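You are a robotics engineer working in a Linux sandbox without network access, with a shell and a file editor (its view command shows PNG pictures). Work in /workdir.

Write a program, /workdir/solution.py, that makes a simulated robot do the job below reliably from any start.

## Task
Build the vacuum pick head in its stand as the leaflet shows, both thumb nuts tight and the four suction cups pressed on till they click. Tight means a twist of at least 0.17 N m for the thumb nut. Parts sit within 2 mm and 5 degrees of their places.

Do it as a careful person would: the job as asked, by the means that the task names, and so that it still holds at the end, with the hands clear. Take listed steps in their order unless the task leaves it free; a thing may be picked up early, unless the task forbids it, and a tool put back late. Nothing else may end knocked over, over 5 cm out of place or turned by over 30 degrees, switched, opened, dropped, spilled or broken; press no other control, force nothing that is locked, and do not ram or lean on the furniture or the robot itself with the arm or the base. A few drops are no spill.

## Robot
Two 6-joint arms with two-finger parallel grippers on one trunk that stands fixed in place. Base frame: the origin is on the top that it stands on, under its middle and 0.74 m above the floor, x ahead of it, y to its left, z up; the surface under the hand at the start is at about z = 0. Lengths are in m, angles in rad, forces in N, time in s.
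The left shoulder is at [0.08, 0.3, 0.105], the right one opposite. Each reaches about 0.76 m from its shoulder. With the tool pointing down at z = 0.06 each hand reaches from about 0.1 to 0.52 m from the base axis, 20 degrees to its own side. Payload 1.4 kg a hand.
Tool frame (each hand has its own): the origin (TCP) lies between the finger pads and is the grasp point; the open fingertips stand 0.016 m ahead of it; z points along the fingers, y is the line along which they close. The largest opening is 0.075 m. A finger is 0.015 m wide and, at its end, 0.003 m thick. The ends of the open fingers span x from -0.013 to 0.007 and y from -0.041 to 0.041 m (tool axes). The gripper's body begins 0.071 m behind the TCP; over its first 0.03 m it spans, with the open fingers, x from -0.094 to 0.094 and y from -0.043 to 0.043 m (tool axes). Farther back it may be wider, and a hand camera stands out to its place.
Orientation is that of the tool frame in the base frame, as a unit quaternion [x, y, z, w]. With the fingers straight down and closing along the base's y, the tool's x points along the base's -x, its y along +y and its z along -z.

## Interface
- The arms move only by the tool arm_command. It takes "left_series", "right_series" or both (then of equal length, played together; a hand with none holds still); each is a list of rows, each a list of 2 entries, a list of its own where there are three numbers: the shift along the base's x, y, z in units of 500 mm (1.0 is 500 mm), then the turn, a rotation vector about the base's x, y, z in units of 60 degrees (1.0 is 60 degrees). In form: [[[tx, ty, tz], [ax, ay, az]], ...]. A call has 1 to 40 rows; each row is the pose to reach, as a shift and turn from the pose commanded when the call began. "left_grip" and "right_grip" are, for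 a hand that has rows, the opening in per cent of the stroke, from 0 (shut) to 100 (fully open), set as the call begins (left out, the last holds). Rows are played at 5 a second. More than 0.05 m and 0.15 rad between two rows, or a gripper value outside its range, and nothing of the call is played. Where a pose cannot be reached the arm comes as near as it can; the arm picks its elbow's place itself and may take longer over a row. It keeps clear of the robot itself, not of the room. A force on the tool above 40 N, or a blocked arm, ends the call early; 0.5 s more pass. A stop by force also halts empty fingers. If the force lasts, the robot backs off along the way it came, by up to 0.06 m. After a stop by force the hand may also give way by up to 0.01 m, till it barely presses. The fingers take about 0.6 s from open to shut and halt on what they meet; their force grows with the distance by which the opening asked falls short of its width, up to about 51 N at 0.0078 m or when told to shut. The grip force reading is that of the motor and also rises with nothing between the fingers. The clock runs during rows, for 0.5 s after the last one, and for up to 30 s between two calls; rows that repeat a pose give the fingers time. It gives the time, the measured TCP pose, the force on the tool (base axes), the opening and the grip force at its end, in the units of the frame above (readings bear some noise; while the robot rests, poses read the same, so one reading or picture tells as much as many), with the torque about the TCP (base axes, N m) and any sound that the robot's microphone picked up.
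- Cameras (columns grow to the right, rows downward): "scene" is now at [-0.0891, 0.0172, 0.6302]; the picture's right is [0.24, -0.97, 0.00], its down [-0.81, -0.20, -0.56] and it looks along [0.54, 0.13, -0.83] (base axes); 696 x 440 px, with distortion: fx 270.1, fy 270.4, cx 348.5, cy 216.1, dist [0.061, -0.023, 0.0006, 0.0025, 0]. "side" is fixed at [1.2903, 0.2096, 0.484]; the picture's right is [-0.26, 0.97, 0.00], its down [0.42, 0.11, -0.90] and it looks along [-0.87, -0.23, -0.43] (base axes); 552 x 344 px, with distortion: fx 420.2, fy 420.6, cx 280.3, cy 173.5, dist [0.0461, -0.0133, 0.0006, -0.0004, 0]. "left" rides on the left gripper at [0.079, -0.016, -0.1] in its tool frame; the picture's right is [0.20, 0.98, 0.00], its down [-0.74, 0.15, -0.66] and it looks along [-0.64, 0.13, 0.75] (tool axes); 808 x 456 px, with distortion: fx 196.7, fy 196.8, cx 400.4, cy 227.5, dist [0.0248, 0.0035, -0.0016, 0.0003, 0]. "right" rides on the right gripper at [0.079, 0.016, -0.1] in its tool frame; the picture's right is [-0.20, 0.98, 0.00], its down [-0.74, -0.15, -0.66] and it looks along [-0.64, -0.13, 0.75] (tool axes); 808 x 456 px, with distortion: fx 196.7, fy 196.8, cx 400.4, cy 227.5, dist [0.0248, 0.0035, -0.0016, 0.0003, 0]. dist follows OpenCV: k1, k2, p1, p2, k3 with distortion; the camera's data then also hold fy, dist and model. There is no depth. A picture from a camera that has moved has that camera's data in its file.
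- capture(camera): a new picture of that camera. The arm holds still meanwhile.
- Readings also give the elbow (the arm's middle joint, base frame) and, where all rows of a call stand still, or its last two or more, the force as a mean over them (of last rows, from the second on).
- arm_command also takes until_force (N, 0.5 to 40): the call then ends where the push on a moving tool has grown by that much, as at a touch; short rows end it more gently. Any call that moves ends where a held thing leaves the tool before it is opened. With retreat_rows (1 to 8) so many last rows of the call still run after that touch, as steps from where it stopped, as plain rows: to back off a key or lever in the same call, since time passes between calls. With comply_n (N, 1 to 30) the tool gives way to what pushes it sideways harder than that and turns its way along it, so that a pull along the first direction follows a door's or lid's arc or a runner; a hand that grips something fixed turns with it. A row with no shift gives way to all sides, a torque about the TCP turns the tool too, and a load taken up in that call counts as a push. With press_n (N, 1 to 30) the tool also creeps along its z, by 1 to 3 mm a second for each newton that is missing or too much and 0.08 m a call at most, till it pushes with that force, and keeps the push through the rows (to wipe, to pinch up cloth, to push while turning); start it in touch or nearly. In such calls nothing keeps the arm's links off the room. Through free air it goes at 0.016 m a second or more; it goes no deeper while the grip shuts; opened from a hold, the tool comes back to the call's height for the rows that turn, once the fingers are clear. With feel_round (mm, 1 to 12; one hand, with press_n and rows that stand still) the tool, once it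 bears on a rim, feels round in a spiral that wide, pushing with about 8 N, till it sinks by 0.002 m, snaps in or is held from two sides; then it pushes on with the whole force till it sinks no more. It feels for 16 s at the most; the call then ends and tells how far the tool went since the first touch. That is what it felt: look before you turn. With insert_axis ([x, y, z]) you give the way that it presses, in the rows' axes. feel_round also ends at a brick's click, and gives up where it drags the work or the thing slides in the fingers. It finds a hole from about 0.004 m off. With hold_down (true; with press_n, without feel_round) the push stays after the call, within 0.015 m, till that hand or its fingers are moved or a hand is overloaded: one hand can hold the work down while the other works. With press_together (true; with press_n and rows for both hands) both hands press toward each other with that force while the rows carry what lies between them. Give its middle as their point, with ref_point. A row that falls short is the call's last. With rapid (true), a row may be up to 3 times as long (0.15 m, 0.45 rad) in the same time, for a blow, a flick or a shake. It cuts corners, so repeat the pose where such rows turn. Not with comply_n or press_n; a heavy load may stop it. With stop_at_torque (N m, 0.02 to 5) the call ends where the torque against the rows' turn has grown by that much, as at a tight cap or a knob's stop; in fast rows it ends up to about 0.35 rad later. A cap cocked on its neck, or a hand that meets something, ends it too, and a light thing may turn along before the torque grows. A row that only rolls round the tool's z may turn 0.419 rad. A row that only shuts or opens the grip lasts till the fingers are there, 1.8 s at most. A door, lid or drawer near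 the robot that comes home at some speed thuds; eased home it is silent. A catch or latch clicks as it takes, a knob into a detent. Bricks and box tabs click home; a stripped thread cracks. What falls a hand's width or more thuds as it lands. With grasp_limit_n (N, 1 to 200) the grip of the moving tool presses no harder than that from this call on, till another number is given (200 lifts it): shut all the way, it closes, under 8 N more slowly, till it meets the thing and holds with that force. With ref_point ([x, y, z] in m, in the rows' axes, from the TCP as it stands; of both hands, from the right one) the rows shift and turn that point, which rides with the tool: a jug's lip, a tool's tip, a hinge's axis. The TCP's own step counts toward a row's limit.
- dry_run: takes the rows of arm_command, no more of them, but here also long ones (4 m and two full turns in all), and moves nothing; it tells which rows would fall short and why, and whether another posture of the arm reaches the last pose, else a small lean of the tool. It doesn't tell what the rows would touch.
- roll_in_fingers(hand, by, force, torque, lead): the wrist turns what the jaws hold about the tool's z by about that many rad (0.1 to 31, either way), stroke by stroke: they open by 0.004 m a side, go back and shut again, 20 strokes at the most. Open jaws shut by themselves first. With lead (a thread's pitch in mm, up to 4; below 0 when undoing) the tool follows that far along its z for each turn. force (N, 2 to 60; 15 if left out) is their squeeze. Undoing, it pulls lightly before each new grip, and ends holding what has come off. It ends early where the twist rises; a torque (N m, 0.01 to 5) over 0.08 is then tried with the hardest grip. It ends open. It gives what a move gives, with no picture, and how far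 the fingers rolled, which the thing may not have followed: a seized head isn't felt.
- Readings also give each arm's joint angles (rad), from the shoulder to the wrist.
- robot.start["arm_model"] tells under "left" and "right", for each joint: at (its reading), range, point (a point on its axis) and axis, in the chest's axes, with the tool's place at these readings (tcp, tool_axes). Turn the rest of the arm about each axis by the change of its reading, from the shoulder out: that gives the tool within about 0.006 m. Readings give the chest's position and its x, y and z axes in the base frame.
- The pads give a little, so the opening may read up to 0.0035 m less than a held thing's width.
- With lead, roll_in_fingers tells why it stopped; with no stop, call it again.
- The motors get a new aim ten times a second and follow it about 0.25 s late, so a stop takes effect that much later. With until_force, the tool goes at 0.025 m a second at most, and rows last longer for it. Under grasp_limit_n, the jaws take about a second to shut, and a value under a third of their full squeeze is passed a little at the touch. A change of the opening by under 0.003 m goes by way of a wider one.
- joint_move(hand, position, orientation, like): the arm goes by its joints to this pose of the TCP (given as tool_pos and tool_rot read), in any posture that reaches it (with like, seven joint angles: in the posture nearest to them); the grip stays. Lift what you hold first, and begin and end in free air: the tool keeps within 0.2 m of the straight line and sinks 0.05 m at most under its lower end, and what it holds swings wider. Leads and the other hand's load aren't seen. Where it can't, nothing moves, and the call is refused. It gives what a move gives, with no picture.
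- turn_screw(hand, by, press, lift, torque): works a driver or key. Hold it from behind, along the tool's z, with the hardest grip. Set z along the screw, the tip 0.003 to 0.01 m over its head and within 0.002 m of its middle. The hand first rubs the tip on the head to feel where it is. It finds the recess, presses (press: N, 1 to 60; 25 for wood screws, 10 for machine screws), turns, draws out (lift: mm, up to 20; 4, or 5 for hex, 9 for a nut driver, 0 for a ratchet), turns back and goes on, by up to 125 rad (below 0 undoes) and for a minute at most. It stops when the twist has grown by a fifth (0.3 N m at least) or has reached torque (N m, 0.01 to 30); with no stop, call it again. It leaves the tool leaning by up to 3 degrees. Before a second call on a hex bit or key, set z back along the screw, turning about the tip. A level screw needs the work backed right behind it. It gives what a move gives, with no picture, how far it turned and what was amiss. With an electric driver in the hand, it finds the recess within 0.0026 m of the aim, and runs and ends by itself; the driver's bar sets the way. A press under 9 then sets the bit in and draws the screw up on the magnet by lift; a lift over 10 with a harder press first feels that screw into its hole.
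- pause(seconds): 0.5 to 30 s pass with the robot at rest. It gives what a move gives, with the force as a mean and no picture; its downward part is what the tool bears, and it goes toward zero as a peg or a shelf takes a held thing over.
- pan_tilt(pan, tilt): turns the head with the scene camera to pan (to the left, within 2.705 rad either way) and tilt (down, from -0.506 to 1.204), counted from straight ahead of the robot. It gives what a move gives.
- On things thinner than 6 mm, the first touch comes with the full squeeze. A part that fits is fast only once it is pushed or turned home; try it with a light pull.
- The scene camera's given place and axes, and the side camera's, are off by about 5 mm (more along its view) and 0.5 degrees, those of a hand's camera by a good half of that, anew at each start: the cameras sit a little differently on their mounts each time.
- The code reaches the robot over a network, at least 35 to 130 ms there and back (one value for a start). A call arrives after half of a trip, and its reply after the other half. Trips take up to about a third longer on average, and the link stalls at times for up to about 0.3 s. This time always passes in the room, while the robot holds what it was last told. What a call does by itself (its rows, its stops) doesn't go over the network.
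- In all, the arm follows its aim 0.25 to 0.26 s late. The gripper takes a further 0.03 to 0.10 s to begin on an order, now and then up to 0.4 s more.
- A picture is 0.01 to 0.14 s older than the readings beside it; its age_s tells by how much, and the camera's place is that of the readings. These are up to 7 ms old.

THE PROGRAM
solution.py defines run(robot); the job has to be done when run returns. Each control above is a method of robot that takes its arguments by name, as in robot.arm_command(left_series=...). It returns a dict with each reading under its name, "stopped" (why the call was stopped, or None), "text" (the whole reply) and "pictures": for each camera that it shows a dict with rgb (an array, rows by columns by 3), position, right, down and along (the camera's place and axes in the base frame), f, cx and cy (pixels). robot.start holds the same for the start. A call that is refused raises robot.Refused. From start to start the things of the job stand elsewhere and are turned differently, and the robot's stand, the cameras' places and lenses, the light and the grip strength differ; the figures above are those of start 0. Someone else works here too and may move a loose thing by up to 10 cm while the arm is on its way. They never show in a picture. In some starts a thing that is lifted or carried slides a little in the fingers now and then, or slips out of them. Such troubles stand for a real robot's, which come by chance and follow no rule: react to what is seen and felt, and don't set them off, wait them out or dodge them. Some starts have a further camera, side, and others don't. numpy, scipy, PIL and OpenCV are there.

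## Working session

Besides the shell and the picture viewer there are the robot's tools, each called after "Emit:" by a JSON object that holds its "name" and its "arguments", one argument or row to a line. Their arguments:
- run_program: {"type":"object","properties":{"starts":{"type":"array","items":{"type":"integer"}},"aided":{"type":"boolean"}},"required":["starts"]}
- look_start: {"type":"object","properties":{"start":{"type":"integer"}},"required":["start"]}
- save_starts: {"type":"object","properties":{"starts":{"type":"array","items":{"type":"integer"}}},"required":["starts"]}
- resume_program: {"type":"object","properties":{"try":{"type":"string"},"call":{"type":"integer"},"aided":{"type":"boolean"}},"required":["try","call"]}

Start 0 reads:
time: 0.0
left_tool_pos: [0.3975, 0.2946, 0.1144]
left_tool_rot: [-0.003, 1.0, -0.005, -0.006]
left_contact_force: [0.3, -0.3, 0.1]
left_moment: [-0.03, -0.03, -0.01]
left_width: 0.075
left_finger_force: 0.0
left_joint angles: [0.009, 0.44, 0.0, 1.332, 1.384, 1.56, 0.014]
left_elbow: [0.1941, 0.2974, 0.3414]
right_tool_pos: [0.3875, -0.2195, 0.1221]
right_tool_rot: [-0.003, 1.0, 0.003, -0.012]
right_contact_force: [-0.2, -0.1, -0.8]
right_moment: [-0.01, 0.01, -0.02]
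right_width: 0.0749
right_finger_force: 0.1
right_joint angles: [0.209, 0.447, 0.0, 1.293, 1.424, 1.559, 0.202]
right_elbow: [0.1916, -0.2679, 0.342]
chest position: [0.0001, -0.0, 0.105]
chest axes: [[1.0, 0.0, 0.0], [0.0, 1.0, 0.0], [0.0, 0.0, 1.0]]
head pan, tilt: [0.237, 0.979]
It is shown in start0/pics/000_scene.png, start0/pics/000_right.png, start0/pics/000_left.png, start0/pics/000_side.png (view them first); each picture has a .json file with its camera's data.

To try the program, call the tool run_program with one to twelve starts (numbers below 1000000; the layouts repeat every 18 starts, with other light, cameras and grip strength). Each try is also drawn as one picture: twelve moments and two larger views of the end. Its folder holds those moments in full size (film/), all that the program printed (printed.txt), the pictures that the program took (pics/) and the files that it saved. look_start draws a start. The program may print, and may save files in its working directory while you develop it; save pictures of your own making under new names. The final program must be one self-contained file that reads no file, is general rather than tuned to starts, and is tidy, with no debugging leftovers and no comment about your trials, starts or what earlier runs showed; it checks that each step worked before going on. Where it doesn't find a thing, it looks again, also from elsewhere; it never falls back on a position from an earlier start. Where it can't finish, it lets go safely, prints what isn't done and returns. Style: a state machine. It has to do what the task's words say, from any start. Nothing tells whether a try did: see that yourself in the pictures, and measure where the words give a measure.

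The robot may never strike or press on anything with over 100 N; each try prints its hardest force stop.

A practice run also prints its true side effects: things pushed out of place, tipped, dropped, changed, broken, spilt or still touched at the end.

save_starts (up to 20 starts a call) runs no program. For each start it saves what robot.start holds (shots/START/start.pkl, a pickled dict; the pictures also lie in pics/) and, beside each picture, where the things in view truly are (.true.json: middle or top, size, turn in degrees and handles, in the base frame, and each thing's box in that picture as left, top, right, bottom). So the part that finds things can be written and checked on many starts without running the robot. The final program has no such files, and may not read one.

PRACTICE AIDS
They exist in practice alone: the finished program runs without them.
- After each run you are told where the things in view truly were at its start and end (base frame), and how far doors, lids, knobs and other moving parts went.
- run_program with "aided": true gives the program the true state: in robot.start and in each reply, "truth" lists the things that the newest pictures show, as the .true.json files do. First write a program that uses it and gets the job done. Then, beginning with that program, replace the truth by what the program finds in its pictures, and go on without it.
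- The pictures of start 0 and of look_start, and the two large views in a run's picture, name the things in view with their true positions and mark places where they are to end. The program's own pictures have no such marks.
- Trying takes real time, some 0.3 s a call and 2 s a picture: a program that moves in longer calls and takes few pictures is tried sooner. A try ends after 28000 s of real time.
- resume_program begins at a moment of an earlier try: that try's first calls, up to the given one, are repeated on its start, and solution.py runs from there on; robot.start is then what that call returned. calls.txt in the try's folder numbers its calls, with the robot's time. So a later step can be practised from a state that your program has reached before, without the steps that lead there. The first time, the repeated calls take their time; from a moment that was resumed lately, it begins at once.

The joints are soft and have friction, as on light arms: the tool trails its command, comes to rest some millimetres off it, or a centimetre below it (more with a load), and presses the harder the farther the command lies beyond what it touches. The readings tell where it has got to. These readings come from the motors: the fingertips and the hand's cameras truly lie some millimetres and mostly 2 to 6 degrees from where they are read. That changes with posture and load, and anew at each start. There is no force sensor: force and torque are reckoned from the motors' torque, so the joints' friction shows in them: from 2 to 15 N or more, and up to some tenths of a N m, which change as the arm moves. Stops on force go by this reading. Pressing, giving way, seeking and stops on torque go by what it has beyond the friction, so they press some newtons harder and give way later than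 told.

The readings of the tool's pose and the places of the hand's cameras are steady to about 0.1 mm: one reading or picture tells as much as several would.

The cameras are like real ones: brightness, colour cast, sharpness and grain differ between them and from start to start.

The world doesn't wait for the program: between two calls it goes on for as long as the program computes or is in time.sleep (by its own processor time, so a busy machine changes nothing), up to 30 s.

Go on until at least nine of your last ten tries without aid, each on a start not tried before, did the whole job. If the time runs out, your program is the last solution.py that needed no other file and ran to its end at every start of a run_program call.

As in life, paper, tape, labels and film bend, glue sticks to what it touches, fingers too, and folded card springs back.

```bash
cd /workdir; ls -laR . | head -60; cat start0/pics/*.json; nproc; free -g; python3 -c "import numpy, scipy, cv2; print(numpy.__version__, scipy.__version__, cv2.__version__)"
```

```text
.:
total 16
drwxr-xr-x  4 agent agent 4096 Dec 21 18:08 .
drwxr-xr-x 22 root  root  4096 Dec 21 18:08 ..
drwxr-xr-x  2 agent agent 4096 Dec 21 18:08 pics
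drwxr-xr-x  3 agent agent 4096 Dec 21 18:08 start0

./pics:
total 8
drwxr-xr-x 2 agent agent 4096 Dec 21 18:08 .
drwxr-xr-x 4 agent agent 4096 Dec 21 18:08 ..

./start0:
total 12
drwxr-xr-x 3 agent agent 4096 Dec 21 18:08 .
drwxr-xr-x 4 agent agent 4096 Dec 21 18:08 ..
drwxr-xr-x 2 agent agent 4096 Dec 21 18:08 pics

./start0/pics:
total 1504
drwxr-xr-x 2 agent agent   4096 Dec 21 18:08 .
drwxr-xr-x 3 agent agent   4096 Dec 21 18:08 ..
-rw-r--r-- 1 agent agent    276 Jan  1  1970 000_left.json
-rw-r--r-- 1 agent agent 409101 Jan  1  1970 000_left.png
-rw-r--r-- 1 agent agent    277 Jan  1  1970 000_right.json
-rw-r--r-- 1 agent agent 422187 Jan  1  1970 000_right.png
-rw-r--r-- 1 agent agent    275 Jan  1  1970 000_scene.json
-rw-r--r-- 1 agent agent 389156 Jan  1  1970 000_scene.png
-rw-r--r-- 1 agent agent    274 Jan  1  1970 000_side.json
-rw-r--r-- 1 agent agent 285025 Jan  1  1970 000_side.png
{"position": [0.3201, 0.2783, 0.2159], "right": [-0.2087, 0.978, -0.0072], "down": [0.7449, 0.1637, 0.6469], "along": [0.6338, 0.1296, -0.7626], "f": 196.7, "cx": 400.4, "cy": 227.5, "fy": 196.8, "dist": [0.0248, 0.0035, -0.0016, 0.0003, 0], "model": "radial", "age_s": 0.022}{"position": [0.3112, -0.204, 0.2241], "right": [0.1972, 0.9803, 0.0027], "down": [0.7546, -0.1536, 0.6379], "along": [0.6258, -0.1238, -0.7701], "f": 196.7, "cx": 400.4, "cy": 227.5, "fy": 196.8, "dist": [0.0248, 0.0035, -0.0016, 0.0003, 0], "model": "radial", "age_s": 0.048}{"position": [-0.0891, 0.0172, 0.6302], "right": [0.2356, -0.9719, 0.0], "down": [-0.8069, -0.1956, -0.5574], "along": [0.5417, 0.1313, -0.8303], "f": 270.1, "cx": 348.5, "cy": 216.1, "fy": 270.4, "dist": [0.061, -0.023, 0.0006, 0.0025, 0], "model": "radial", "age_s": 0.022}{"position": [1.2903, 0.2096, 0.484], "right": [-0.2561, 0.9667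, 0.0], "down": [0.4156, 0.1101, -0.9028], "along": [-0.8727, -0.2312, -0.43], "f": 420.2, "cx": 280.3, "cy": 173.5, "fy": 420.6, "dist": [0.0461, -0.0133, 0.0006, -0.0004, 0], "model": "radial", "age_s": 0.074}2
               total        used        free      shared  buff/cache   available
Mem:               3           0           3           0           0           3
Swap:              0           0           0
2.3.5 1.16.1 4.12.0
```

View /workdir/start0/pics/000_scene.png

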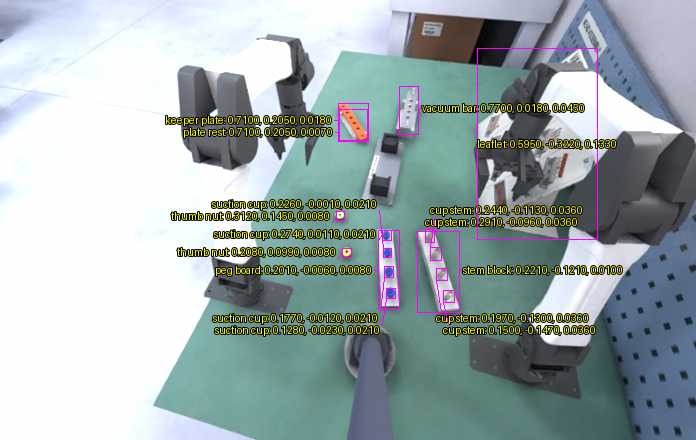

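View /workdir/start0/pics/000_right.png

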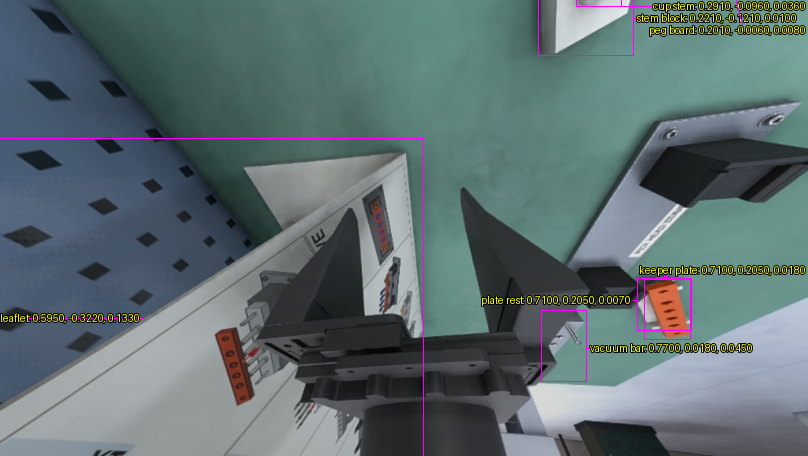

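View /workdir/start0/pics/000_left.png

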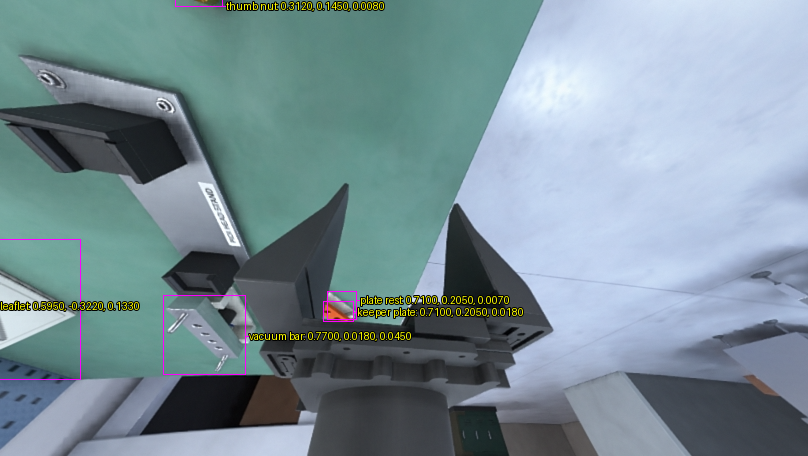

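View /workdir/start0/pics/000_side.png

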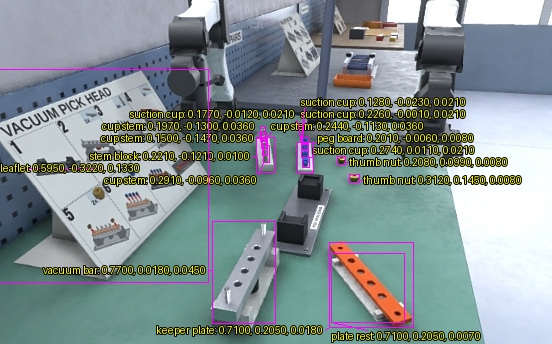

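Emit:
{"name": "save_starts", "arguments": {
  "starts": [0,1,2,3,4,5,6,7,8,9,10,11,12,13,14,15,16,17]
}}

```text
shots/0: start.pkl, pics/000_scene.true.json, pics/000_right.true.json, pics/000_left.true.json, pics/000_side.true.json
shots/1: start.pkl, pics/000_scene.true.json, pics/000_right.true.json, pics/000_left.true.json, pics/000_side.true.json
shots/2: start.pkl, pics/000_scene.true.json, pics/000_right.true.json, pics/000_left.true.json, pics/000_side.true.json
shots/3: start.pkl, pics/000_scene.true.json, pics/000_right.true.json, pics/000_left.true.json, pics/000_side.true.json
shots/4: start.pkl, pics/000_scene.true.json, pics/000_right.true.json, pics/000_left.true.json, pics/000_side.true.json
shots/5: start.pkl, pics/000_scene.true.json, pics/000_right.true.json, pics/000_left.true.json, pics/000_side.true.json
shots/6: start.pkl, pics/000_scene.true.json, pics/000_right.true.json, pics/000_left.true.json, pics/000_side.true.json
shots/7: start.pkl, pics/000_scene.true.json, pics/000_right.true.json, pics/000_left.true.json, pics/000_side.true.json
shots/8: start.pkl, pics/000_scene.true.json, pics/000_right.true.json, pics/000_left.true.json, pics/000_side.true.json
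shots/9: start.pkl, pics/000_scene.true.json, pics/000_right.true.json, pics/000_left.true.json, pics/000_side.true.json
shots/10: start.pkl, pics/000_scene.true.json, pics/000_right.true.json, pics/000_left.true.json, pics/000_side.true.json
shots/11: start.pkl, pics/000_scene.true.json, pics/000_right.true.json, pics/000_left.true.json, pics/000_side.true.json
shots/12: start.pkl, pics/000_scene.true.json, pics/000_right.true.json, pics/000_left.true.json, pics/000_side.true.json
shots/13: start.pkl, pics/000_scene.true.json, pics/000_right.true.json, pics/000_left.true.json, pics/000_side.true.json
shots/14: start.pkl, pics/000_scene.true.json, pics/000_right.true.json, pics/000_left.true.json, pics/000_side.true.json
shots/15: start.pkl, pics/000_scene.true.json, pics/000_right.true.json, pics/000_left.true.json, pics/000_side.true.json
shots/16: start.pkl, pics/000_scene.true.json, pics/000_right.true.json, pics/000_left.true.json, pics/000_side.true.json
shots/17: start.pkl, pics/000_scene.true.json, pics/000_right.true.json, pics/000_left.true.json, pics/000_side.true.json
```

```bash
cd /workdir; ls shots/0 shots/0/pics; cat shots/0/pics/000_scene.true.json; echo; python3 -c "
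import pickle
s=pickle.load(open('shots/0/start.pkl','rb'))
for k,v in s.items():
    if k=='pictures':
        for c,p in v.items(): print(c,{a:(b if a!='rgb' else b.shape) for a,b in p.items()})
    else: print(k,':',v)
"
```

```text
shots/0:
pics
start.pkl

shots/0/pics:
000_left.json
000_left.png
000_left.true.json
000_right.json
000_right.png
000_right.true.json
000_scene.json
000_scene.png
000_scene.true.json
000_side.json
000_side.png
000_side.true.json
{"time_s": 0.0, "things": [{"name": "vacuum bar", "centre": [0.77, 0.018, 0.045], "size": [0.206, 0.036, 0.074], "yaw": -180.0, "tilt": 0, "foot_top_z": [0.008, 0.082], "box": [399, 86, 418, 134]}, {"name": "keeper plate", "centre": [0.71, 0.205, 0.018], "size": [0.206, 0.03, 0.008], "yaw": -144.0, "tilt": 0, "foot_top_z": [0.014, 0.022], "box": [338, 103, 368, 141]}, {"name": "cup stem", "centre": [0.291, -0.096, 0.036], "size": [0.018, 0.018, 0.059], "yaw": -160.0, "tilt": 0, "foot_top_z": [0.006, 0.065], "box": [425, 229, 434, 242]}, {"name": "cup stem", "centre": [0.244, -0.113, 0.036], "size": [0.018, 0.018, 0.059], "yaw": -160.0, "tilt": 0, "foot_top_z": [0.006, 0.065], "box": [430, 247, 441, 260]}, {"name": "cup stem", "centre": [0.197, -0.13, 0.036], "size": [0.018, 0.018, 0.059], "yaw": -160.0, "tilt": 0, "foot_top_z": [0.006, 0.065], "box": [436, 268, 447, 280]}, {"name": "cup stem", "centre": [0.15, -0.147, 0.036], "size": [0.018, 0.018, 0.059], "yaw": -160.0, "tilt": 0, "foot_top_z": [0.006, 0.065], "box": [443, 290, 454, 302]}, {"name": "suction cup", "centre": [0.274, 0.011, 0.021], "size": [0.02, 0.02, 0.022], "yaw": -167.0, "tilt": 0, "foot_top_z": [0.01, 0.032], "box": [382, 230, 391, 240]}, {"name": "suction cup", "centre": [0.226, -0.001, 0.021], "size": [0.02, 0.02, 0.022], "yaw": -167.0, "tilt":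 0, "foot_top_z": [0.01, 0.032], "box": [383, 248, 391, 257]}, {"name": "suction cup", "centre": [0.177, -0.012, 0.021], "size": [0.02, 0.02, 0.022], "yaw": -167.0, "tilt": 0, "foot_top_z": [0.01, 0.032], "box": [384, 266, 393, 277]}, {"name": "suction cup", "centre": [0.128, -0.023, 0.021], "size": [0.02, 0.02, 0.022], "yaw": -167.0, "tilt": 0, "foot_top_z": [0.01, 0.032], "box": [386, 288, 395, 298]}, {"name": "thumb nut", "centre": [0.312, 0.145, 0.008], "size": [0.024, 0.024, 0.016], "yaw": -114.0, "tilt": 0, "foot_top_z": [0.0, 0.016], "box": [336, 211, 344, 220]}, {"name": "thumb nut", "centre": [0.208, 0.099, 0.008], "size": [0.024, 0.024, 0.016], "yaw": -52.0, "tilt": 0, "foot_top_z": [0.0, 0.016], "box": [342, 248, 351, 257]}, {"name": "stem block", "centre": [0.221, -0.121, 0.01], "size": [0.2, 0.04, 0.02], "yaw": -160.0, "tilt": 0, "foot_top_z": [0.0, 0.02], "box": [417, 231, 459, 312]}, {"name": "leaflet", "centre": [0.595, -0.322, 0.133], "size": [0.42, 0.193, 0.265], "yaw": 180.0, "tilt": 0, "foot_top_z": [0.0, 0.265], "box": [477, 48, 597, 239]}, {"name": "peg board", "centre": [0.201, -0.006, 0.008], "size": [0.2, 0.04, 0.016], "yaw": -167.0, "tilt": 0, "foot_top_z": [0.0, 0.016], "box": [378, 230, 399, 308]}, {"name": "plate rest", "centre": [0.71, 0.205, 0.007], "size": [0.15, 0.05, 0.014], "yaw": -144.0, "tilt": 0, "foot_top_z": [0.0, 0.014], "box": [339, 109, 367, 140]}]}
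stopped : None
text : time: 0.0
left_tool_pos: [0.3975, 0.2946, 0.1144]
left_tool_rot: [-0.003, 1.0, -0.005, -0.006]
left_contact_force: [0.3, -0.3, 0.1]
left_moment: [-0.03, -0.03, -0.01]
left_width: 0.075
left_finger_force: 0.0
left_joint angles: [0.009, 0.44, 0.0, 1.332, 1.384, 1.56, 0.014]
left_elbow: [0.1941, 0.2974, 0.3414]
right_tool_pos: [0.3875, -0.2195, 0.1221]
right_tool_rot: [-0.003, 1.0, 0.003, -0.012]
right_contact_force: [-0.2, -0.1, -0.8]
right_moment: [-0.01, 0.01, -0.02]
right_width: 0.0749
right_finger_force: 0.1
right_joint angles: [0.209, 0.447, 0.0, 1.293, 1.424, 1.559, 0.202]
right_elbow: [0.1916, -0.2679, 0.342]
chest position: [0.0001, -0.0, 0.105]
chest axes: [[1.0, 0.0, 0.0], [0.0, 1.0, 0.0], [0.0, 0.0, 1.0]]
head pan, tilt: [0.237, 0.979]
time : 0.0
left_tool_pos : [0.3975, 0.2946, 0.1144]
left_tool_rot : [-0.003, 1.0, -0.005, -0.006]
left_contact_force : [0.3, -0.3, 0.1]
left_moment : [-0.03, -0.03, -0.01]
left_width : 0.075
left_finger_force : 0.0
left_joint angles : [0.009, 0.44, 0.0, 1.332, 1.384, 1.56, 0.014]
left_elbow : [0.1941, 0.2974, 0.3414]
right_tool_pos : [0.3875, -0.2195, 0.1221]
right_tool_rot : [-0.003, 1.0, 0.003, -0.012]
right_contact_force : [-0.2, -0.1, -0.8]
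right_moment : [-0.01, 0.01, -0.02]
right_width : 0.0749
right_finger_force : 0.1
right_joint angles : [0.209, 0.447, 0.0, 1.293, 1.424, 1.559, 0.202]
right_elbow : [0.1916, -0.2679, 0.342]
chest position : [0.0001, -0.0, 0.105]
chest axes : [[1.0, 0.0, 0.0], [0.0, 1.0, 0.0], [0.0, 0.0, 1.0]]
head pan, tilt : [0.237, 0.979]
scene {'position': array([-0.0891,  0.0172,  0.6302]), 'right': array([ 0.2356, -0.9719,  0.    ]), 'down': array([-0.8069, -0.1956, -0.5574]), 'along': array([ 0.5417,  0.1313, -0.8303]), 'f': 270.1, 'cx': 348.5, 'cy': 216.1, 'fy': 270.4, 'dist': array([ 0.061 , -0.023 ,  0.0006,  0.0025,  0.    ]), 'model': 'radial', 'age_s': 0.022, 'rgb': (440, 696, 3)}
right {'position': array([ 0.3112, -0.204 ,  0.2241]), 'right': array([0.1972, 0.9803, 0.0027]), 'down': array([ 0.7546, -0.1536,  0.6379]), 'along': array([ 0.6258, -0.1238, -0.7701]), 'f': 196.7, 'cx': 400.4, 'cy': 227.5, 'fy': 196.8, 'dist': array([ 0.0248,  0.0035, -0.0016,  0.0003,  0.    ]), 'model': 'radial', 'age_s': 0.048, 'rgb': (456, 808, 3)}
left {'position': array([0.3201, 0.2783, 0.2159]), 'right': array([-0.2087,  0.978 , -0.0072]), 'down': array([0.7449, 0.1637, 0.6469]), 'along': array([ 0.6338,  0.1296, -0.7626]), 'f': 196.7, 'cx': 400.4, 'cy': 227.5, 'fy': 196.8, 'dist': array([ 0.0248,  0.0035, -0.0016,  0.0003,  0.    ]), 'model': 'radial', 'age_s': 0.022, 'rgb': (456, 808, 3)}
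side {'position': array([1.2903, 0.2096, 0.484 ]), 'right': array([-0.2561,  0.9667,  0.    ]), 'down': array([ 0.4156,  0.1101, -0.9028]), 'along': array([-0.8727, -0.2312, -0.43  ]), 'f': 420.2, 'cx': 280.3, 'cy': 173.5, 'fy': 420.6, 'dist': array([ 0.0461, -0.0133,  0.0006, -0.0004,  0.    ]), 'model': 'radial', 'age_s': 0.074, 'rgb': (344, 552, 3)}
arm_model : {'left': {'at': [0.00855, 0.4393, 0.0, 1.33081, 1.38352, 1.5598, 0.01414], 'range': [[-2.58309, 3.01942], [-1.53589, 2.05949], [0.0, 0.0], [0.03491, 3.05433], [-1.53589, 1.53589], [0.03491, 3.10669], [-2.05949, 2.05949]], 'point': [[0.06, 0.3, -0.0409], [0.08, 0.2998, 0.0], [0.08, 0.2998, 0.0], [0.1923, 0.2988, 0.239], [0.4443, 0.2967, 0.2493], [0.4829, 0.2964, 0.1748], [0.443, 0.2963, 0.14]], 'axis': [[0.0, 0.0, -1.0], [0.0086, 1.0, 0.0], [0.0, 0.0, 0.0], [0.0086, 1.0, 0.0], [0.0086, 1.0, 0.0], [0.9999, -0.0086, -0.012], [0.0121, 0.0109, 0.9999]], 'slides': [False, False, False, False, False, False, False], 'tcp': [0.3974, 0.2946, 0.0095], 'tool_axes': [[-0.9999, -0.0055, 0.0122], [-0.0056, 0.9999, -0.0109], [-0.0121, -0.0109, -0.9999]]}, 'right': {'at': [0.20874, 0.44663, 0.0, 1.29277, 1.42506, 1.55928, 0.20281], 'range': [[-2.58309, 3.01942], [-1.53589, 2.05949], [0.0, 0.0], [0.03491, 3.05433], [-1.53589, 1.53589], [0.03491, 3.10669], [-2.05949, 2.05949]], 'point': [[0.06, -0.3, -0.0409], [0.0796, -0.2958, 0.0], [0.0796, -0.2958, 0.0], [0.1911, -0.2722, 0.2381], [0.4372, -0.2201, 0.2562], [0.4742, -0.2123, 0.1813], [0.4347, -0.2202, 0.1469]], 'axis': [[0.0, 0.0, 1.0], [-0.2072, 0.9783, 0.0], [0.0, 0.0, 0.0], [-0.2072, 0.9783, 0.0], [-0.2072, 0.9783, 0.0], [-0.978, -0.2071, 0.0228], [-0.0247, 0.0065, -0.9997]], 'slides': [False, False, False, False, False, False, False], 'tcp': [0.3875, -0.2196, 0.0171], 'tool_axes':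 [[-0.9997, -0.0058, 0.0246], [-0.0056, 1.0, 0.0066], [-0.0247, 0.0065, -0.9997]]}}
```

```bash
cd /workdir; python3 -c "
import json,glob,pickle
for s in range(18):
    st=pickle.load(open(f'shots/{s}/start.pkl','rb'))
    print('---',s, list(st['pictures']), st['left_tool_pos'], st['right_tool_pos'], st['head pan, tilt'], st['chest position'])
    seen={}
    for c in ['scene','side','left','right']:
        try: t=json.load(open(f'shots/{s}/pics/000_{c}.true.json'))
        except: continue
        for th in t['things']:
            seen[(th['name'],tuple(th['centre']))]=th
    for k,th in sorted(seen.items()):
        if th['name'] in ('cup stem','suction cup'): continue
        print('  ',th['name'],th['centre'],th['size'],th['yaw'],th['tilt'],th['foot_top_z'])
"
python3 -c "
from PIL import Image
ims=[Image.open(f'/workdir/shots/{s}/pics/000_scene.png') for s in range(18)]
W,H=ims[0].size
print([i.size for i in ims])
for k in range(2):
    m=Image.new('RGB',(W*3,H*3))
    for i in range(9): m.paste(ims[k*9+i],((i%3)*W,(i//3)*H))
    m.save(f'/workdir/pics/m{k}.png')
"
```

```text
--- 0 ['scene', 'right', 'left', 'side'] [0.3975, 0.2946, 0.1144] [0.3875, -0.2195, 0.1221] [0.237, 0.979] [0.0001, -0.0, 0.105]
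   keeper plate [0.71, 0.205, 0.018] [0.206, 0.03, 0.008] -144.0 0 [0.014, 0.022]
   leaflet [0.595, -0.322, 0.133] [0.42, 0.193, 0.265] 180.0 0 [0.0, 0.265]
   peg board [0.201, -0.006, 0.008] [0.2, 0.04, 0.016] -167.0 0 [0.0, 0.016]
   plate rest [0.71, 0.205, 0.007] [0.15, 0.05, 0.014] -144.0 0 [0.0, 0.014]
   stem block [0.221, -0.121, 0.01] [0.2, 0.04, 0.02] -160.0 0 [0.0, 0.02]
   thumb nut [0.208, 0.099, 0.008] [0.024, 0.024, 0.016] -52.0 0 [0.0, 0.016]
   thumb nut [0.312, 0.145, 0.008] [0.024, 0.024, 0.016] -114.0 0 [0.0, 0.016]
   vacuum bar [0.77, 0.018, 0.045] [0.206, 0.036, 0.074] -180.0 0 [0.008, 0.082]
--- 1 ['scene', 'right', 'left', 'side'] [0.398, 0.2944, 0.113] [0.3784, -0.4082, 0.1209] [0.072, 0.991] [-0.0, 0.0003, 0.1052]
   keeper plate [0.807, 0.17, 0.018] [0.206, 0.03, 0.008] -160.0 0 [0.014, 0.022]
   leaflet [0.621, -0.266, 0.133] [0.42, 0.193, 0.265] 174.0 0 [0.0, 0.265]
   peg board [0.26, 0.024, 0.008] [0.2, 0.04, 0.016] -173.0 0 [0.0, 0.016]
   plate rest [0.807, 0.17, 0.007] [0.15, 0.05, 0.014] -160.0 0 [0.0, 0.014]
   stem block [0.189, -0.13, 0.01] [0.2, 0.04, 0.02] -150.0 0 [0.0, 0.02]
   thumb nut [0.244, 0.209, 0.008] [0.024, 0.024, 0.016] -55.0 0 [0.0, 0.016]
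   thumb nut [0.291, 0.145, 0.008] [0.024, 0.024, 0.016] -79.0 0 [0.0, 0.016]
   vacuum bar [0.727, -0.02, 0.045] [0.206, 0.036, 0.074] -165.0 0 [0.008, 0.082]
--- 2 ['scene', 'right', 'left', 'side'] [0.3971, 0.2948, 0.1058] [0.3981, -0.2944, 0.1224] [-0.047, 0.929] [0.0001, 0.0001, 0.1049]
   bar rest [0.7, 0.446, 0.017] [0.17, 0.06, 0.034] -152.0 0 [0.0, 0.034]
   keeper plate [0.6, 0.55, 0.018] [0.206, 0.03, 0.008] -97.0 0 [0.014, 0.022]
   peg board [0.255, 0.05, 0.008] [0.2, 0.04, 0.016] -137.0 0 [0.0, 0.016]
   plate rest [0.6, 0.55, 0.007] [0.15, 0.05, 0.014] -97.0 0 [0.0, 0.014]
   stem block [0.331, -0.007, 0.01] [0.2, 0.04, 0.02] -120.0 0 [0.0, 0.02]
   thumb nut [0.122, 0.228, 0.008] [0.024, 0.024, 0.016] -36.0 0 [0.0, 0.016]
   thumb nut [0.137, -0.027, 0.008] [0.024, 0.024, 0.016] -67.0 0 [0.0, 0.016]
   vacuum bar [0.7, 0.446, 0.045] [0.206, 0.036, 0.074] -152.0 0 [0.008, 0.082]
--- 3 ['scene', 'right', 'left', 'side'] [0.3975, 0.2946, 0.1141] [0.3978, -0.295, 0.1219] [0.415, 0.988] [-0.0001, 0.0001, 0.1049]
   bar rest [0.654, 0.398, 0.017] [0.17, 0.06, 0.034] -149.0 0 [0.0, 0.034]
   keeper plate [0.521, 0.525, 0.018] [0.206, 0.03, 0.008] -113.0 0 [0.014, 0.022]
   leaflet [0.639, 0.064, 0.133] [0.42, 0.193, 0.265] -135.0 0 [0.0, 0.265]
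   plate rest [0.521, 0.525, 0.007] [0.15, 0.05, 0.014] -113.0 0 [0.0, 0.014]
   stem block [0.353, 0.016, 0.01] [0.2, 0.04, 0.02] -118.0 0 [0.0, 0.02]
   thumb nut [0.048, 0.134, 0.008] [0.024, 0.024, 0.016] -30.0 0 [0.0, 0.016]
   thumb nut [0.13, 0.152, 0.008] [0.024, 0.024, 0.016] -64.0 0 [0.0, 0.016]
   vacuum bar [0.654, 0.398, 0.045] [0.206, 0.036, 0.074] -149.0 0 [0.008, 0.082]
--- 4 ['scene', 'right', 'left', 'side'] [0.3974, 0.2942, 0.1128] [0.3982, -0.2952, 0.1221] [0.391, 0.955] [0.0001, 0.0, 0.1051]
   bar rest [0.629, 0.34, 0.017] [0.17, 0.06, 0.034] -159.0 0 [0.0, 0.034]
   keeper plate [0.496, 0.544, 0.018] [0.206, 0.03, 0.008] -156.0 0 [0.014, 0.022]
   peg board [0.237, 0.062, 0.008] [0.2, 0.04, 0.016] -124.0 0 [0.0, 0.016]
   plate rest [0.496, 0.544, 0.007] [0.15, 0.05, 0.014] -156.0 0 [0.0, 0.014]
   stem block [0.322, 0.013, 0.01] [0.2, 0.04, 0.02] -140.0 0 [0.0, 0.02]
   thumb nut [0.048, 0.138, 0.008] [0.024, 0.024, 0.016] -29.0 0 [0.0, 0.016]
   thumb nut [0.217, 0.183, 0.008] [0.024, 0.024, 0.016] -81.0 0 [0.0, 0.016]
   vacuum bar [0.629, 0.34, 0.045] [0.206, 0.036, 0.074] -159.0 0 [0.008, 0.082]
--- 5 ['scene', 'right', 'left', 'side'] [0.3977, 0.2944, 0.115] [0.3973, -0.2946, 0.1217] [0.04, 0.864] [-0.0001, 0.0001, 0.1051]
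   bar rest [0.67, 0.365, 0.017] [0.17, 0.06, 0.034] -158.0 0 [0.0, 0.034]
   keeper plate [0.51, 0.501, 0.018] [0.206, 0.03, 0.008] -118.0 0 [0.014, 0.022]
   peg board [0.22, 0.065, 0.008] [0.2, 0.04, 0.016] -142.0 0 [0.0, 0.016]
   plate rest [0.51, 0.501, 0.007] [0.15, 0.05, 0.014] -118.0 0 [0.0, 0.014]
   stem block [0.332, 0.005, 0.01] [0.2, 0.04, 0.02] -146.0 0 [0.0, 0.02]
   thumb nut [0.083, 0.059, 0.008] [0.024, 0.024, 0.016] -43.0 0 [0.0, 0.016]
   thumb nut [0.174, 0.108, 0.008] [0.024, 0.024, 0.016] -33.0 0 [0.0, 0.016]
   vacuum bar [0.67, 0.365, 0.045] [0.206, 0.036, 0.074] -158.0 0 [0.008, 0.082]
--- 6 ['scene', 'right', 'left', 'side'] [0.3976, 0.2942, 0.1263] [0.3792, -0.4054, 0.1248] [0.084, 0.923] [-0.0, -0.0, 0.1051]
   keeper plate [0.772, 0.158, 0.018] [0.206, 0.03, 0.008] 162.0 0 [0.014, 0.022]
   leaflet [0.623, -0.299, 0.133] [0.42, 0.193, 0.265] 169.0 0 [0.0, 0.265]
   peg board [0.179, 0.025, 0.008] [0.2, 0.04, 0.016] 179.0 0 [0.0, 0.016]
   plate rest [0.772, 0.158, 0.007] [0.15, 0.05, 0.014] 162.0 0 [0.0, 0.014]
   stem block [0.282, -0.061, 0.01] [0.2, 0.04, 0.02] -167.0 0 [0.0, 0.02]
   thumb nut [0.203, 0.079, 0.008] [0.024, 0.024, 0.016] -92.0 0 [0.0, 0.016]
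   thumb nut [0.232, 0.154, 0.008] [0.024, 0.024, 0.016] -84.0 0 [0.0, 0.016]
   vacuum bar [0.785, -0.073, 0.045] [0.206, 0.036, 0.074] -171.0 0 [0.008, 0.082]
--- 7 ['scene', 'right', 'left', 'side'] [0.3979, 0.2947, 0.117] [0.2985, -0.2427, 0.125] [0.286, 1.014] [-0.0001, 0.0001, 0.1049]
   bar rest [0.623, 0.506, 0.017] [0.17, 0.06, 0.034] -111.0 0 [0.0, 0.034]
   keeper plate [0.513, 0.629, 0.018] [0.206, 0.03, 0.008] -154.0 0 [0.014, 0.022]
   leaflet [0.453, 0.014, 0.133] [0.42, 0.193, 0.265] -135.0 0 [0.0, 0.265]
   peg board [0.135, 0.109, 0.008] [0.2, 0.04, 0.016] -138.0 0 [0.0, 0.016]
   stem block [0.203, 0.006, 0.01] [0.2, 0.04, 0.02] -151.0 0 [0.0, 0.02]
   thumb nut [-0.013, 0.222, 0.008] [0.024, 0.024, 0.016] -52.0 0 [0.0, 0.016]
   thumb nut [0.094, 0.189, 0.008] [0.024, 0.024, 0.016] -72.0 0 [0.0, 0.016]
   vacuum bar [0.623, 0.506, 0.045] [0.206, 0.036, 0.074] -111.0 0 [0.008, 0.082]
--- 8 ['scene', 'right', 'left', 'side'] [0.3978, 0.2941, 0.1078] [0.3976, -0.2951, 0.1222] [0.66, 1.019] [-0.0, 0.0001, 0.105]
   bar rest [0.711, 0.381, 0.017] [0.17, 0.06, 0.034] -130.0 0 [0.0, 0.034]
   keeper plate [0.507, 0.508, 0.018] [0.206, 0.03, 0.008] -162.0 0 [0.014, 0.022]
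   peg board [0.214, 0.026, 0.008] [0.2, 0.04, 0.016] -150.0 0 [0.0, 0.016]
   plate rest [0.507, 0.508, 0.007] [0.15, 0.05, 0.014] -162.0 0 [0.0, 0.014]
   stem block [0.365, 0.043, 0.01] [0.2, 0.04, 0.02] -137.0 0 [0.0, 0.02]
   thumb nut [0.113, 0.066, 0.008] [0.024, 0.024, 0.016] -11.0 0 [0.0, 0.016]
   thumb nut [0.163, 0.203, 0.008] [0.024, 0.024, 0.016] -60.0 0 [0.0, 0.016]
   vacuum bar [0.711, 0.381, 0.045] [0.206, 0.036, 0.074] -130.0 0 [0.008, 0.082]
--- 9 ['scene', 'right', 'left', 'side'] [0.3976, 0.2936, 0.1146] [0.398, -0.295, 0.1225] [0.044, 1.112] [-0.0, 0.0002, 0.1049]
   bar rest [0.377, 0.284, 0.017] [0.17, 0.06, 0.034] -91.0 0 [0.0, 0.034]
   keeper plate [0.233, 0.31, 0.018] [0.206, 0.03, 0.008] -93.0 0 [0.014, 0.022]
   peg board [0.216, -0.277, 0.008] [0.2, 0.04, 0.016] -101.0 0 [0.0, 0.016]
   plate rest [0.233, 0.31, 0.007] [0.15, 0.05, 0.014] -93.0 0 [0.0, 0.014]
   stem block [0.31, -0.22, 0.01] [0.2, 0.04, 0.02] -81.0 0 [0.0, 0.02]
   thumb nut [0.03, -0.183, 0.008] [0.024, 0.024, 0.016] 2.0 0 [0.0, 0.016]
   thumb nut [0.136, -0.106, 0.008] [0.024, 0.024, 0.016] 31.0 0 [0.0, 0.016]
   vacuum bar [0.377, 0.284, 0.045] [0.206, 0.036, 0.074] -91.0 0 [0.008, 0.082]
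--- 10 ['scene', 'right', 'left', 'side'] [0.3969, 0.2944, 0.1146] [0.3881, -0.2192, 0.1221] [0.45, 1.11] [0.0001, 0.0002, 0.1048]
   keeper plate [0.744, 0.188, 0.018] [0.206, 0.03, 0.008] -141.0 0 [0.014, 0.022]
   leaflet [0.604, -0.319, 0.133] [0.42, 0.193, 0.265] -175.0 0 [0.0, 0.265]
   peg board [0.228, 0.033, 0.008] [0.2, 0.04, 0.016] -173.0 0 [0.0, 0.016]
   plate rest [0.744, 0.188, 0.007] [0.15, 0.05, 0.014] -141.0 0 [0.0, 0.014]
   stem block [0.188, -0.09, 0.01] [0.2, 0.04, 0.02] 153.0 0 [0.0, 0.02]
   thumb nut [0.255, 0.097, 0.008] [0.024, 0.024, 0.016] -127.0 0 [0.0, 0.016]
   thumb nut [0.37, 0.207, 0.008] [0.024, 0.024, 0.016] -115.0 0 [0.0, 0.016]
   vacuum bar [0.751, -0.025, 0.045] [0.206, 0.036, 0.074] -169.0 0 [0.008, 0.082]
--- 11 ['scene', 'right', 'left', 'side'] [0.3985, 0.2947, 0.1255] [0.3088, -0.2945, 0.2938] [0.112, 0.955] [-0.0, 0.0001, 0.1049]
   keeper plate [0.694, 0.201, 0.018] [0.206, 0.03, 0.008] 148.0 0 [0.014, 0.022]
   leaflet [0.528, -0.225, 0.133] [0.42, 0.193, 0.265] -177.0 0 [0.0, 0.265]
   peg board [0.265, 0.027, 0.008] [0.2, 0.04, 0.016] 156.0 0 [0.0, 0.016]
   plate rest [0.694, 0.201, 0.007] [0.15, 0.05, 0.014] 148.0 0 [0.0, 0.014]
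   stem block [0.135, -0.086, 0.01] [0.2, 0.04, 0.02] 174.0 0 [0.0, 0.02]
   thumb nut [0.11, 0.071, 0.008] [0.024, 0.024, 0.016] -122.0 0 [0.0, 0.016]
   thumb nut [0.223, 0.239, 0.008] [0.024, 0.024, 0.016] -129.0 0 [0.0, 0.016]
   vacuum bar [0.739, 0.022, 0.045] [0.206, 0.036, 0.074] 144.0 0 [0.008, 0.082]
--- 12 ['scene', 'right', 'left', 'side'] [0.3959, 0.2944, 0.1179] [0.3067, -0.2945, 0.1268] [0.305, 0.84] [-0.0001, 0.0, 0.105]
   bar rest [0.696, 0.339, 0.017] [0.17, 0.06, 0.034] -122.0 0 [0.0, 0.034]
   keeper plate [0.448, 0.527, 0.018] [0.206, 0.03, 0.008] -133.0 0 [0.014, 0.022]
   peg board [0.229, 0.042, 0.008] [0.2, 0.04, 0.016] -132.0 0 [0.0, 0.016]
   plate rest [0.448, 0.527, 0.007] [0.15, 0.05, 0.014] -133.0 0 [0.0, 0.014]
   stem block [0.352, -0.003, 0.01] [0.2, 0.04, 0.02] -136.0 0 [0.0, 0.02]
   thumb nut [0.162, 0.152, 0.008] [0.024, 0.024, 0.016] -74.0 0 [0.0, 0.016]
   thumb nut [0.248, 0.168, 0.008] [0.024, 0.024, 0.016] -31.0 0 [0.0, 0.016]
   vacuum bar [0.696, 0.339, 0.045] [0.206, 0.036, 0.074] -122.0 0 [0.008, 0.082]
--- 13 ['scene', 'right', 'left', 'side'] [0.3977, 0.2942, 0.1141] [0.3987, -0.2954, 0.1222] [0.339, 1.136] [-0.0001, 0.0001, 0.105]
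   bar rest [0.364, 0.275, 0.017] [0.17, 0.06, 0.034] -92.0 0 [0.0, 0.034]
   keeper plate [0.203, 0.397, 0.018] [0.206, 0.03, 0.008] -77.0 0 [0.014, 0.022]
   peg board [0.226, -0.21, 0.008] [0.2, 0.04, 0.016] -94.0 0 [0.0, 0.016]
   plate rest [0.203, 0.397, 0.007] [0.15, 0.05, 0.014] -77.0 0 [0.0, 0.014]
   stem block [0.325, -0.255, 0.01] [0.2, 0.04, 0.02] -104.0 0 [0.0, 0.02]
   thumb nut [0.031, -0.143, 0.008] [0.024, 0.024, 0.016] 9.0 0 [0.0, 0.016]
   thumb nut [0.097, -0.138, 0.008] [0.024, 0.024, 0.016] 13.0 0 [0.0, 0.016]
   vacuum bar [0.364, 0.275, 0.045] [0.206, 0.036, 0.074] -92.0 0 [0.008, 0.082]
--- 14 ['scene', 'right', 'left', 'side'] [0.3968, 0.2948, 0.1139] [0.398, -0.2947, 0.1216] [0.361, 0.974] [-0.0003, 0.0001, 0.105]
   bar rest [0.347, 0.26, 0.017] [0.17, 0.06, 0.034] -65.0 0 [0.0, 0.034]
   keeper plate [0.162, 0.366, 0.018] [0.206, 0.03, 0.008] -96.0 0 [0.014, 0.022]
   peg board [0.257, -0.204, 0.008] [0.2, 0.04, 0.016] -96.0 0 [0.0, 0.016]
   plate rest [0.162, 0.366, 0.007] [0.15, 0.05, 0.014] -96.0 0 [0.0, 0.014]
   stem block [0.366, -0.198, 0.01] [0.2, 0.04, 0.02] -74.0 0 [0.0, 0.02]
   thumb nut [0.085, -0.177, 0.008] [0.024, 0.024, 0.016] 4.0 0 [0.0, 0.016]
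   thumb nut [0.169, -0.29, 0.008] [0.024, 0.024, 0.016] 1.0 0 [0.0, 0.016]
   vacuum bar [0.347, 0.26, 0.045] [0.206, 0.036, 0.074] -65.0 0 [0.008, 0.082]
--- 15 ['scene', 'right', 'left', 'side'] [0.397, 0.2942, 0.1146] [0.3977, -0.2956, 0.122] [0.333, 0.96] [-0.0001, 0.0001, 0.1049]
   bar rest [0.689, 0.465, 0.017] [0.17, 0.06, 0.034] -154.0 0 [0.0, 0.034]
   keeper plate [0.526, 0.577, 0.018] [0.206, 0.03, 0.008] -125.0 0 [0.014, 0.022]
   peg board [0.191, 0.007, 0.008] [0.2, 0.04, 0.016] -150.0 0 [0.0, 0.016]
   plate rest [0.526, 0.577, 0.007] [0.15, 0.05, 0.014] -125.0 0 [0.0, 0.014]
   stem block [0.362, 0.002, 0.01] [0.2, 0.04, 0.02] -155.0 0 [0.0, 0.02]
   thumb nut [0.072, 0.054, 0.008] [0.024, 0.024, 0.016] -30.0 0 [0.0, 0.016]
   thumb nut [0.299, 0.125, 0.008] [0.024, 0.024, 0.016] -44.0 0 [0.0, 0.016]
   vacuum bar [0.689, 0.465, 0.045] [0.206, 0.036, 0.074] -154.0 0 [0.008, 0.082]
--- 16 ['scene', 'right', 'left', 'side'] [0.3973, 0.2944, 0.1244] [0.3101, -0.2951, 0.1822] [-0.243, 0.85] [0.0001, -0.0, 0.1048]
   keeper plate [0.639, 0.191, 0.018] [0.206, 0.03, 0.008] 153.0 0 [0.014, 0.022]
   leaflet [0.581, -0.233, 0.133] [0.42, 0.193, 0.265] 179.0 0 [0.0, 0.265]
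   peg board [0.2, 0.074, 0.008] [0.2, 0.04, 0.016] -174.0 0 [0.0, 0.016]
   plate rest [0.639, 0.191, 0.007] [0.15, 0.05, 0.014] 153.0 0 [0.0, 0.014]
   stem block [0.273, -0.045, 0.01] [0.2, 0.04, 0.02] -161.0 0 [0.0, 0.02]
   thumb nut [0.237, 0.158, 0.008] [0.024, 0.024, 0.016] -89.0 0 [0.0, 0.016]
   thumb nut [0.295, 0.232, 0.008] [0.024, 0.024, 0.016] -66.0 0 [0.0, 0.016]
   vacuum bar [0.776, 0.012, 0.045] [0.206, 0.036, 0.074] 176.0 0 [0.008, 0.082]
--- 17 ['scene', 'right', 'left', 'side'] [0.3978, 0.2944, 0.1246] [0.3063, -0.2954, 0.1256] [0.093, 0.942] [-0.0001, 0.0002, 0.105]
   keeper plate [0.429, 0.504, 0.018] [0.206, 0.03, 0.008] -111.0 0 [0.014, 0.022]
   leaflet [0.578, -0.074, 0.133] [0.42, 0.193, 0.265] -119.0 0 [0.0, 0.265]
   peg board [0.233, 0.035, 0.008] [0.2, 0.04, 0.016] -132.0 0 [0.0, 0.016]
   plate rest [0.429, 0.504, 0.007] [0.15, 0.05, 0.014] -111.0 0 [0.0, 0.014]
   stem block [0.333, -0.003, 0.01] [0.2, 0.04, 0.02] -116.0 0 [0.0, 0.02]
   thumb nut [0.172, 0.197, 0.008] [0.024, 0.024, 0.016] -36.0 0 [0.0, 0.016]
   thumb nut [0.2, 0.107, 0.008] [0.024, 0.024, 0.016] -85.0 0 [0.0, 0.016]
   vacuum bar [0.738, 0.375, 0.045] [0.206, 0.036, 0.074] -111.0 0 [0.008, 0.082]
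[(696, 440), (696, 440), (696, 440), (696, 440), (696, 440), (696, 440), (696, 440), (696, 440), (696, 440), (696, 440), (696, 440), (696, 440), (696, 440), (696, 440), (696, 440), (696, 440), (696, 440), (696, 440)]
```

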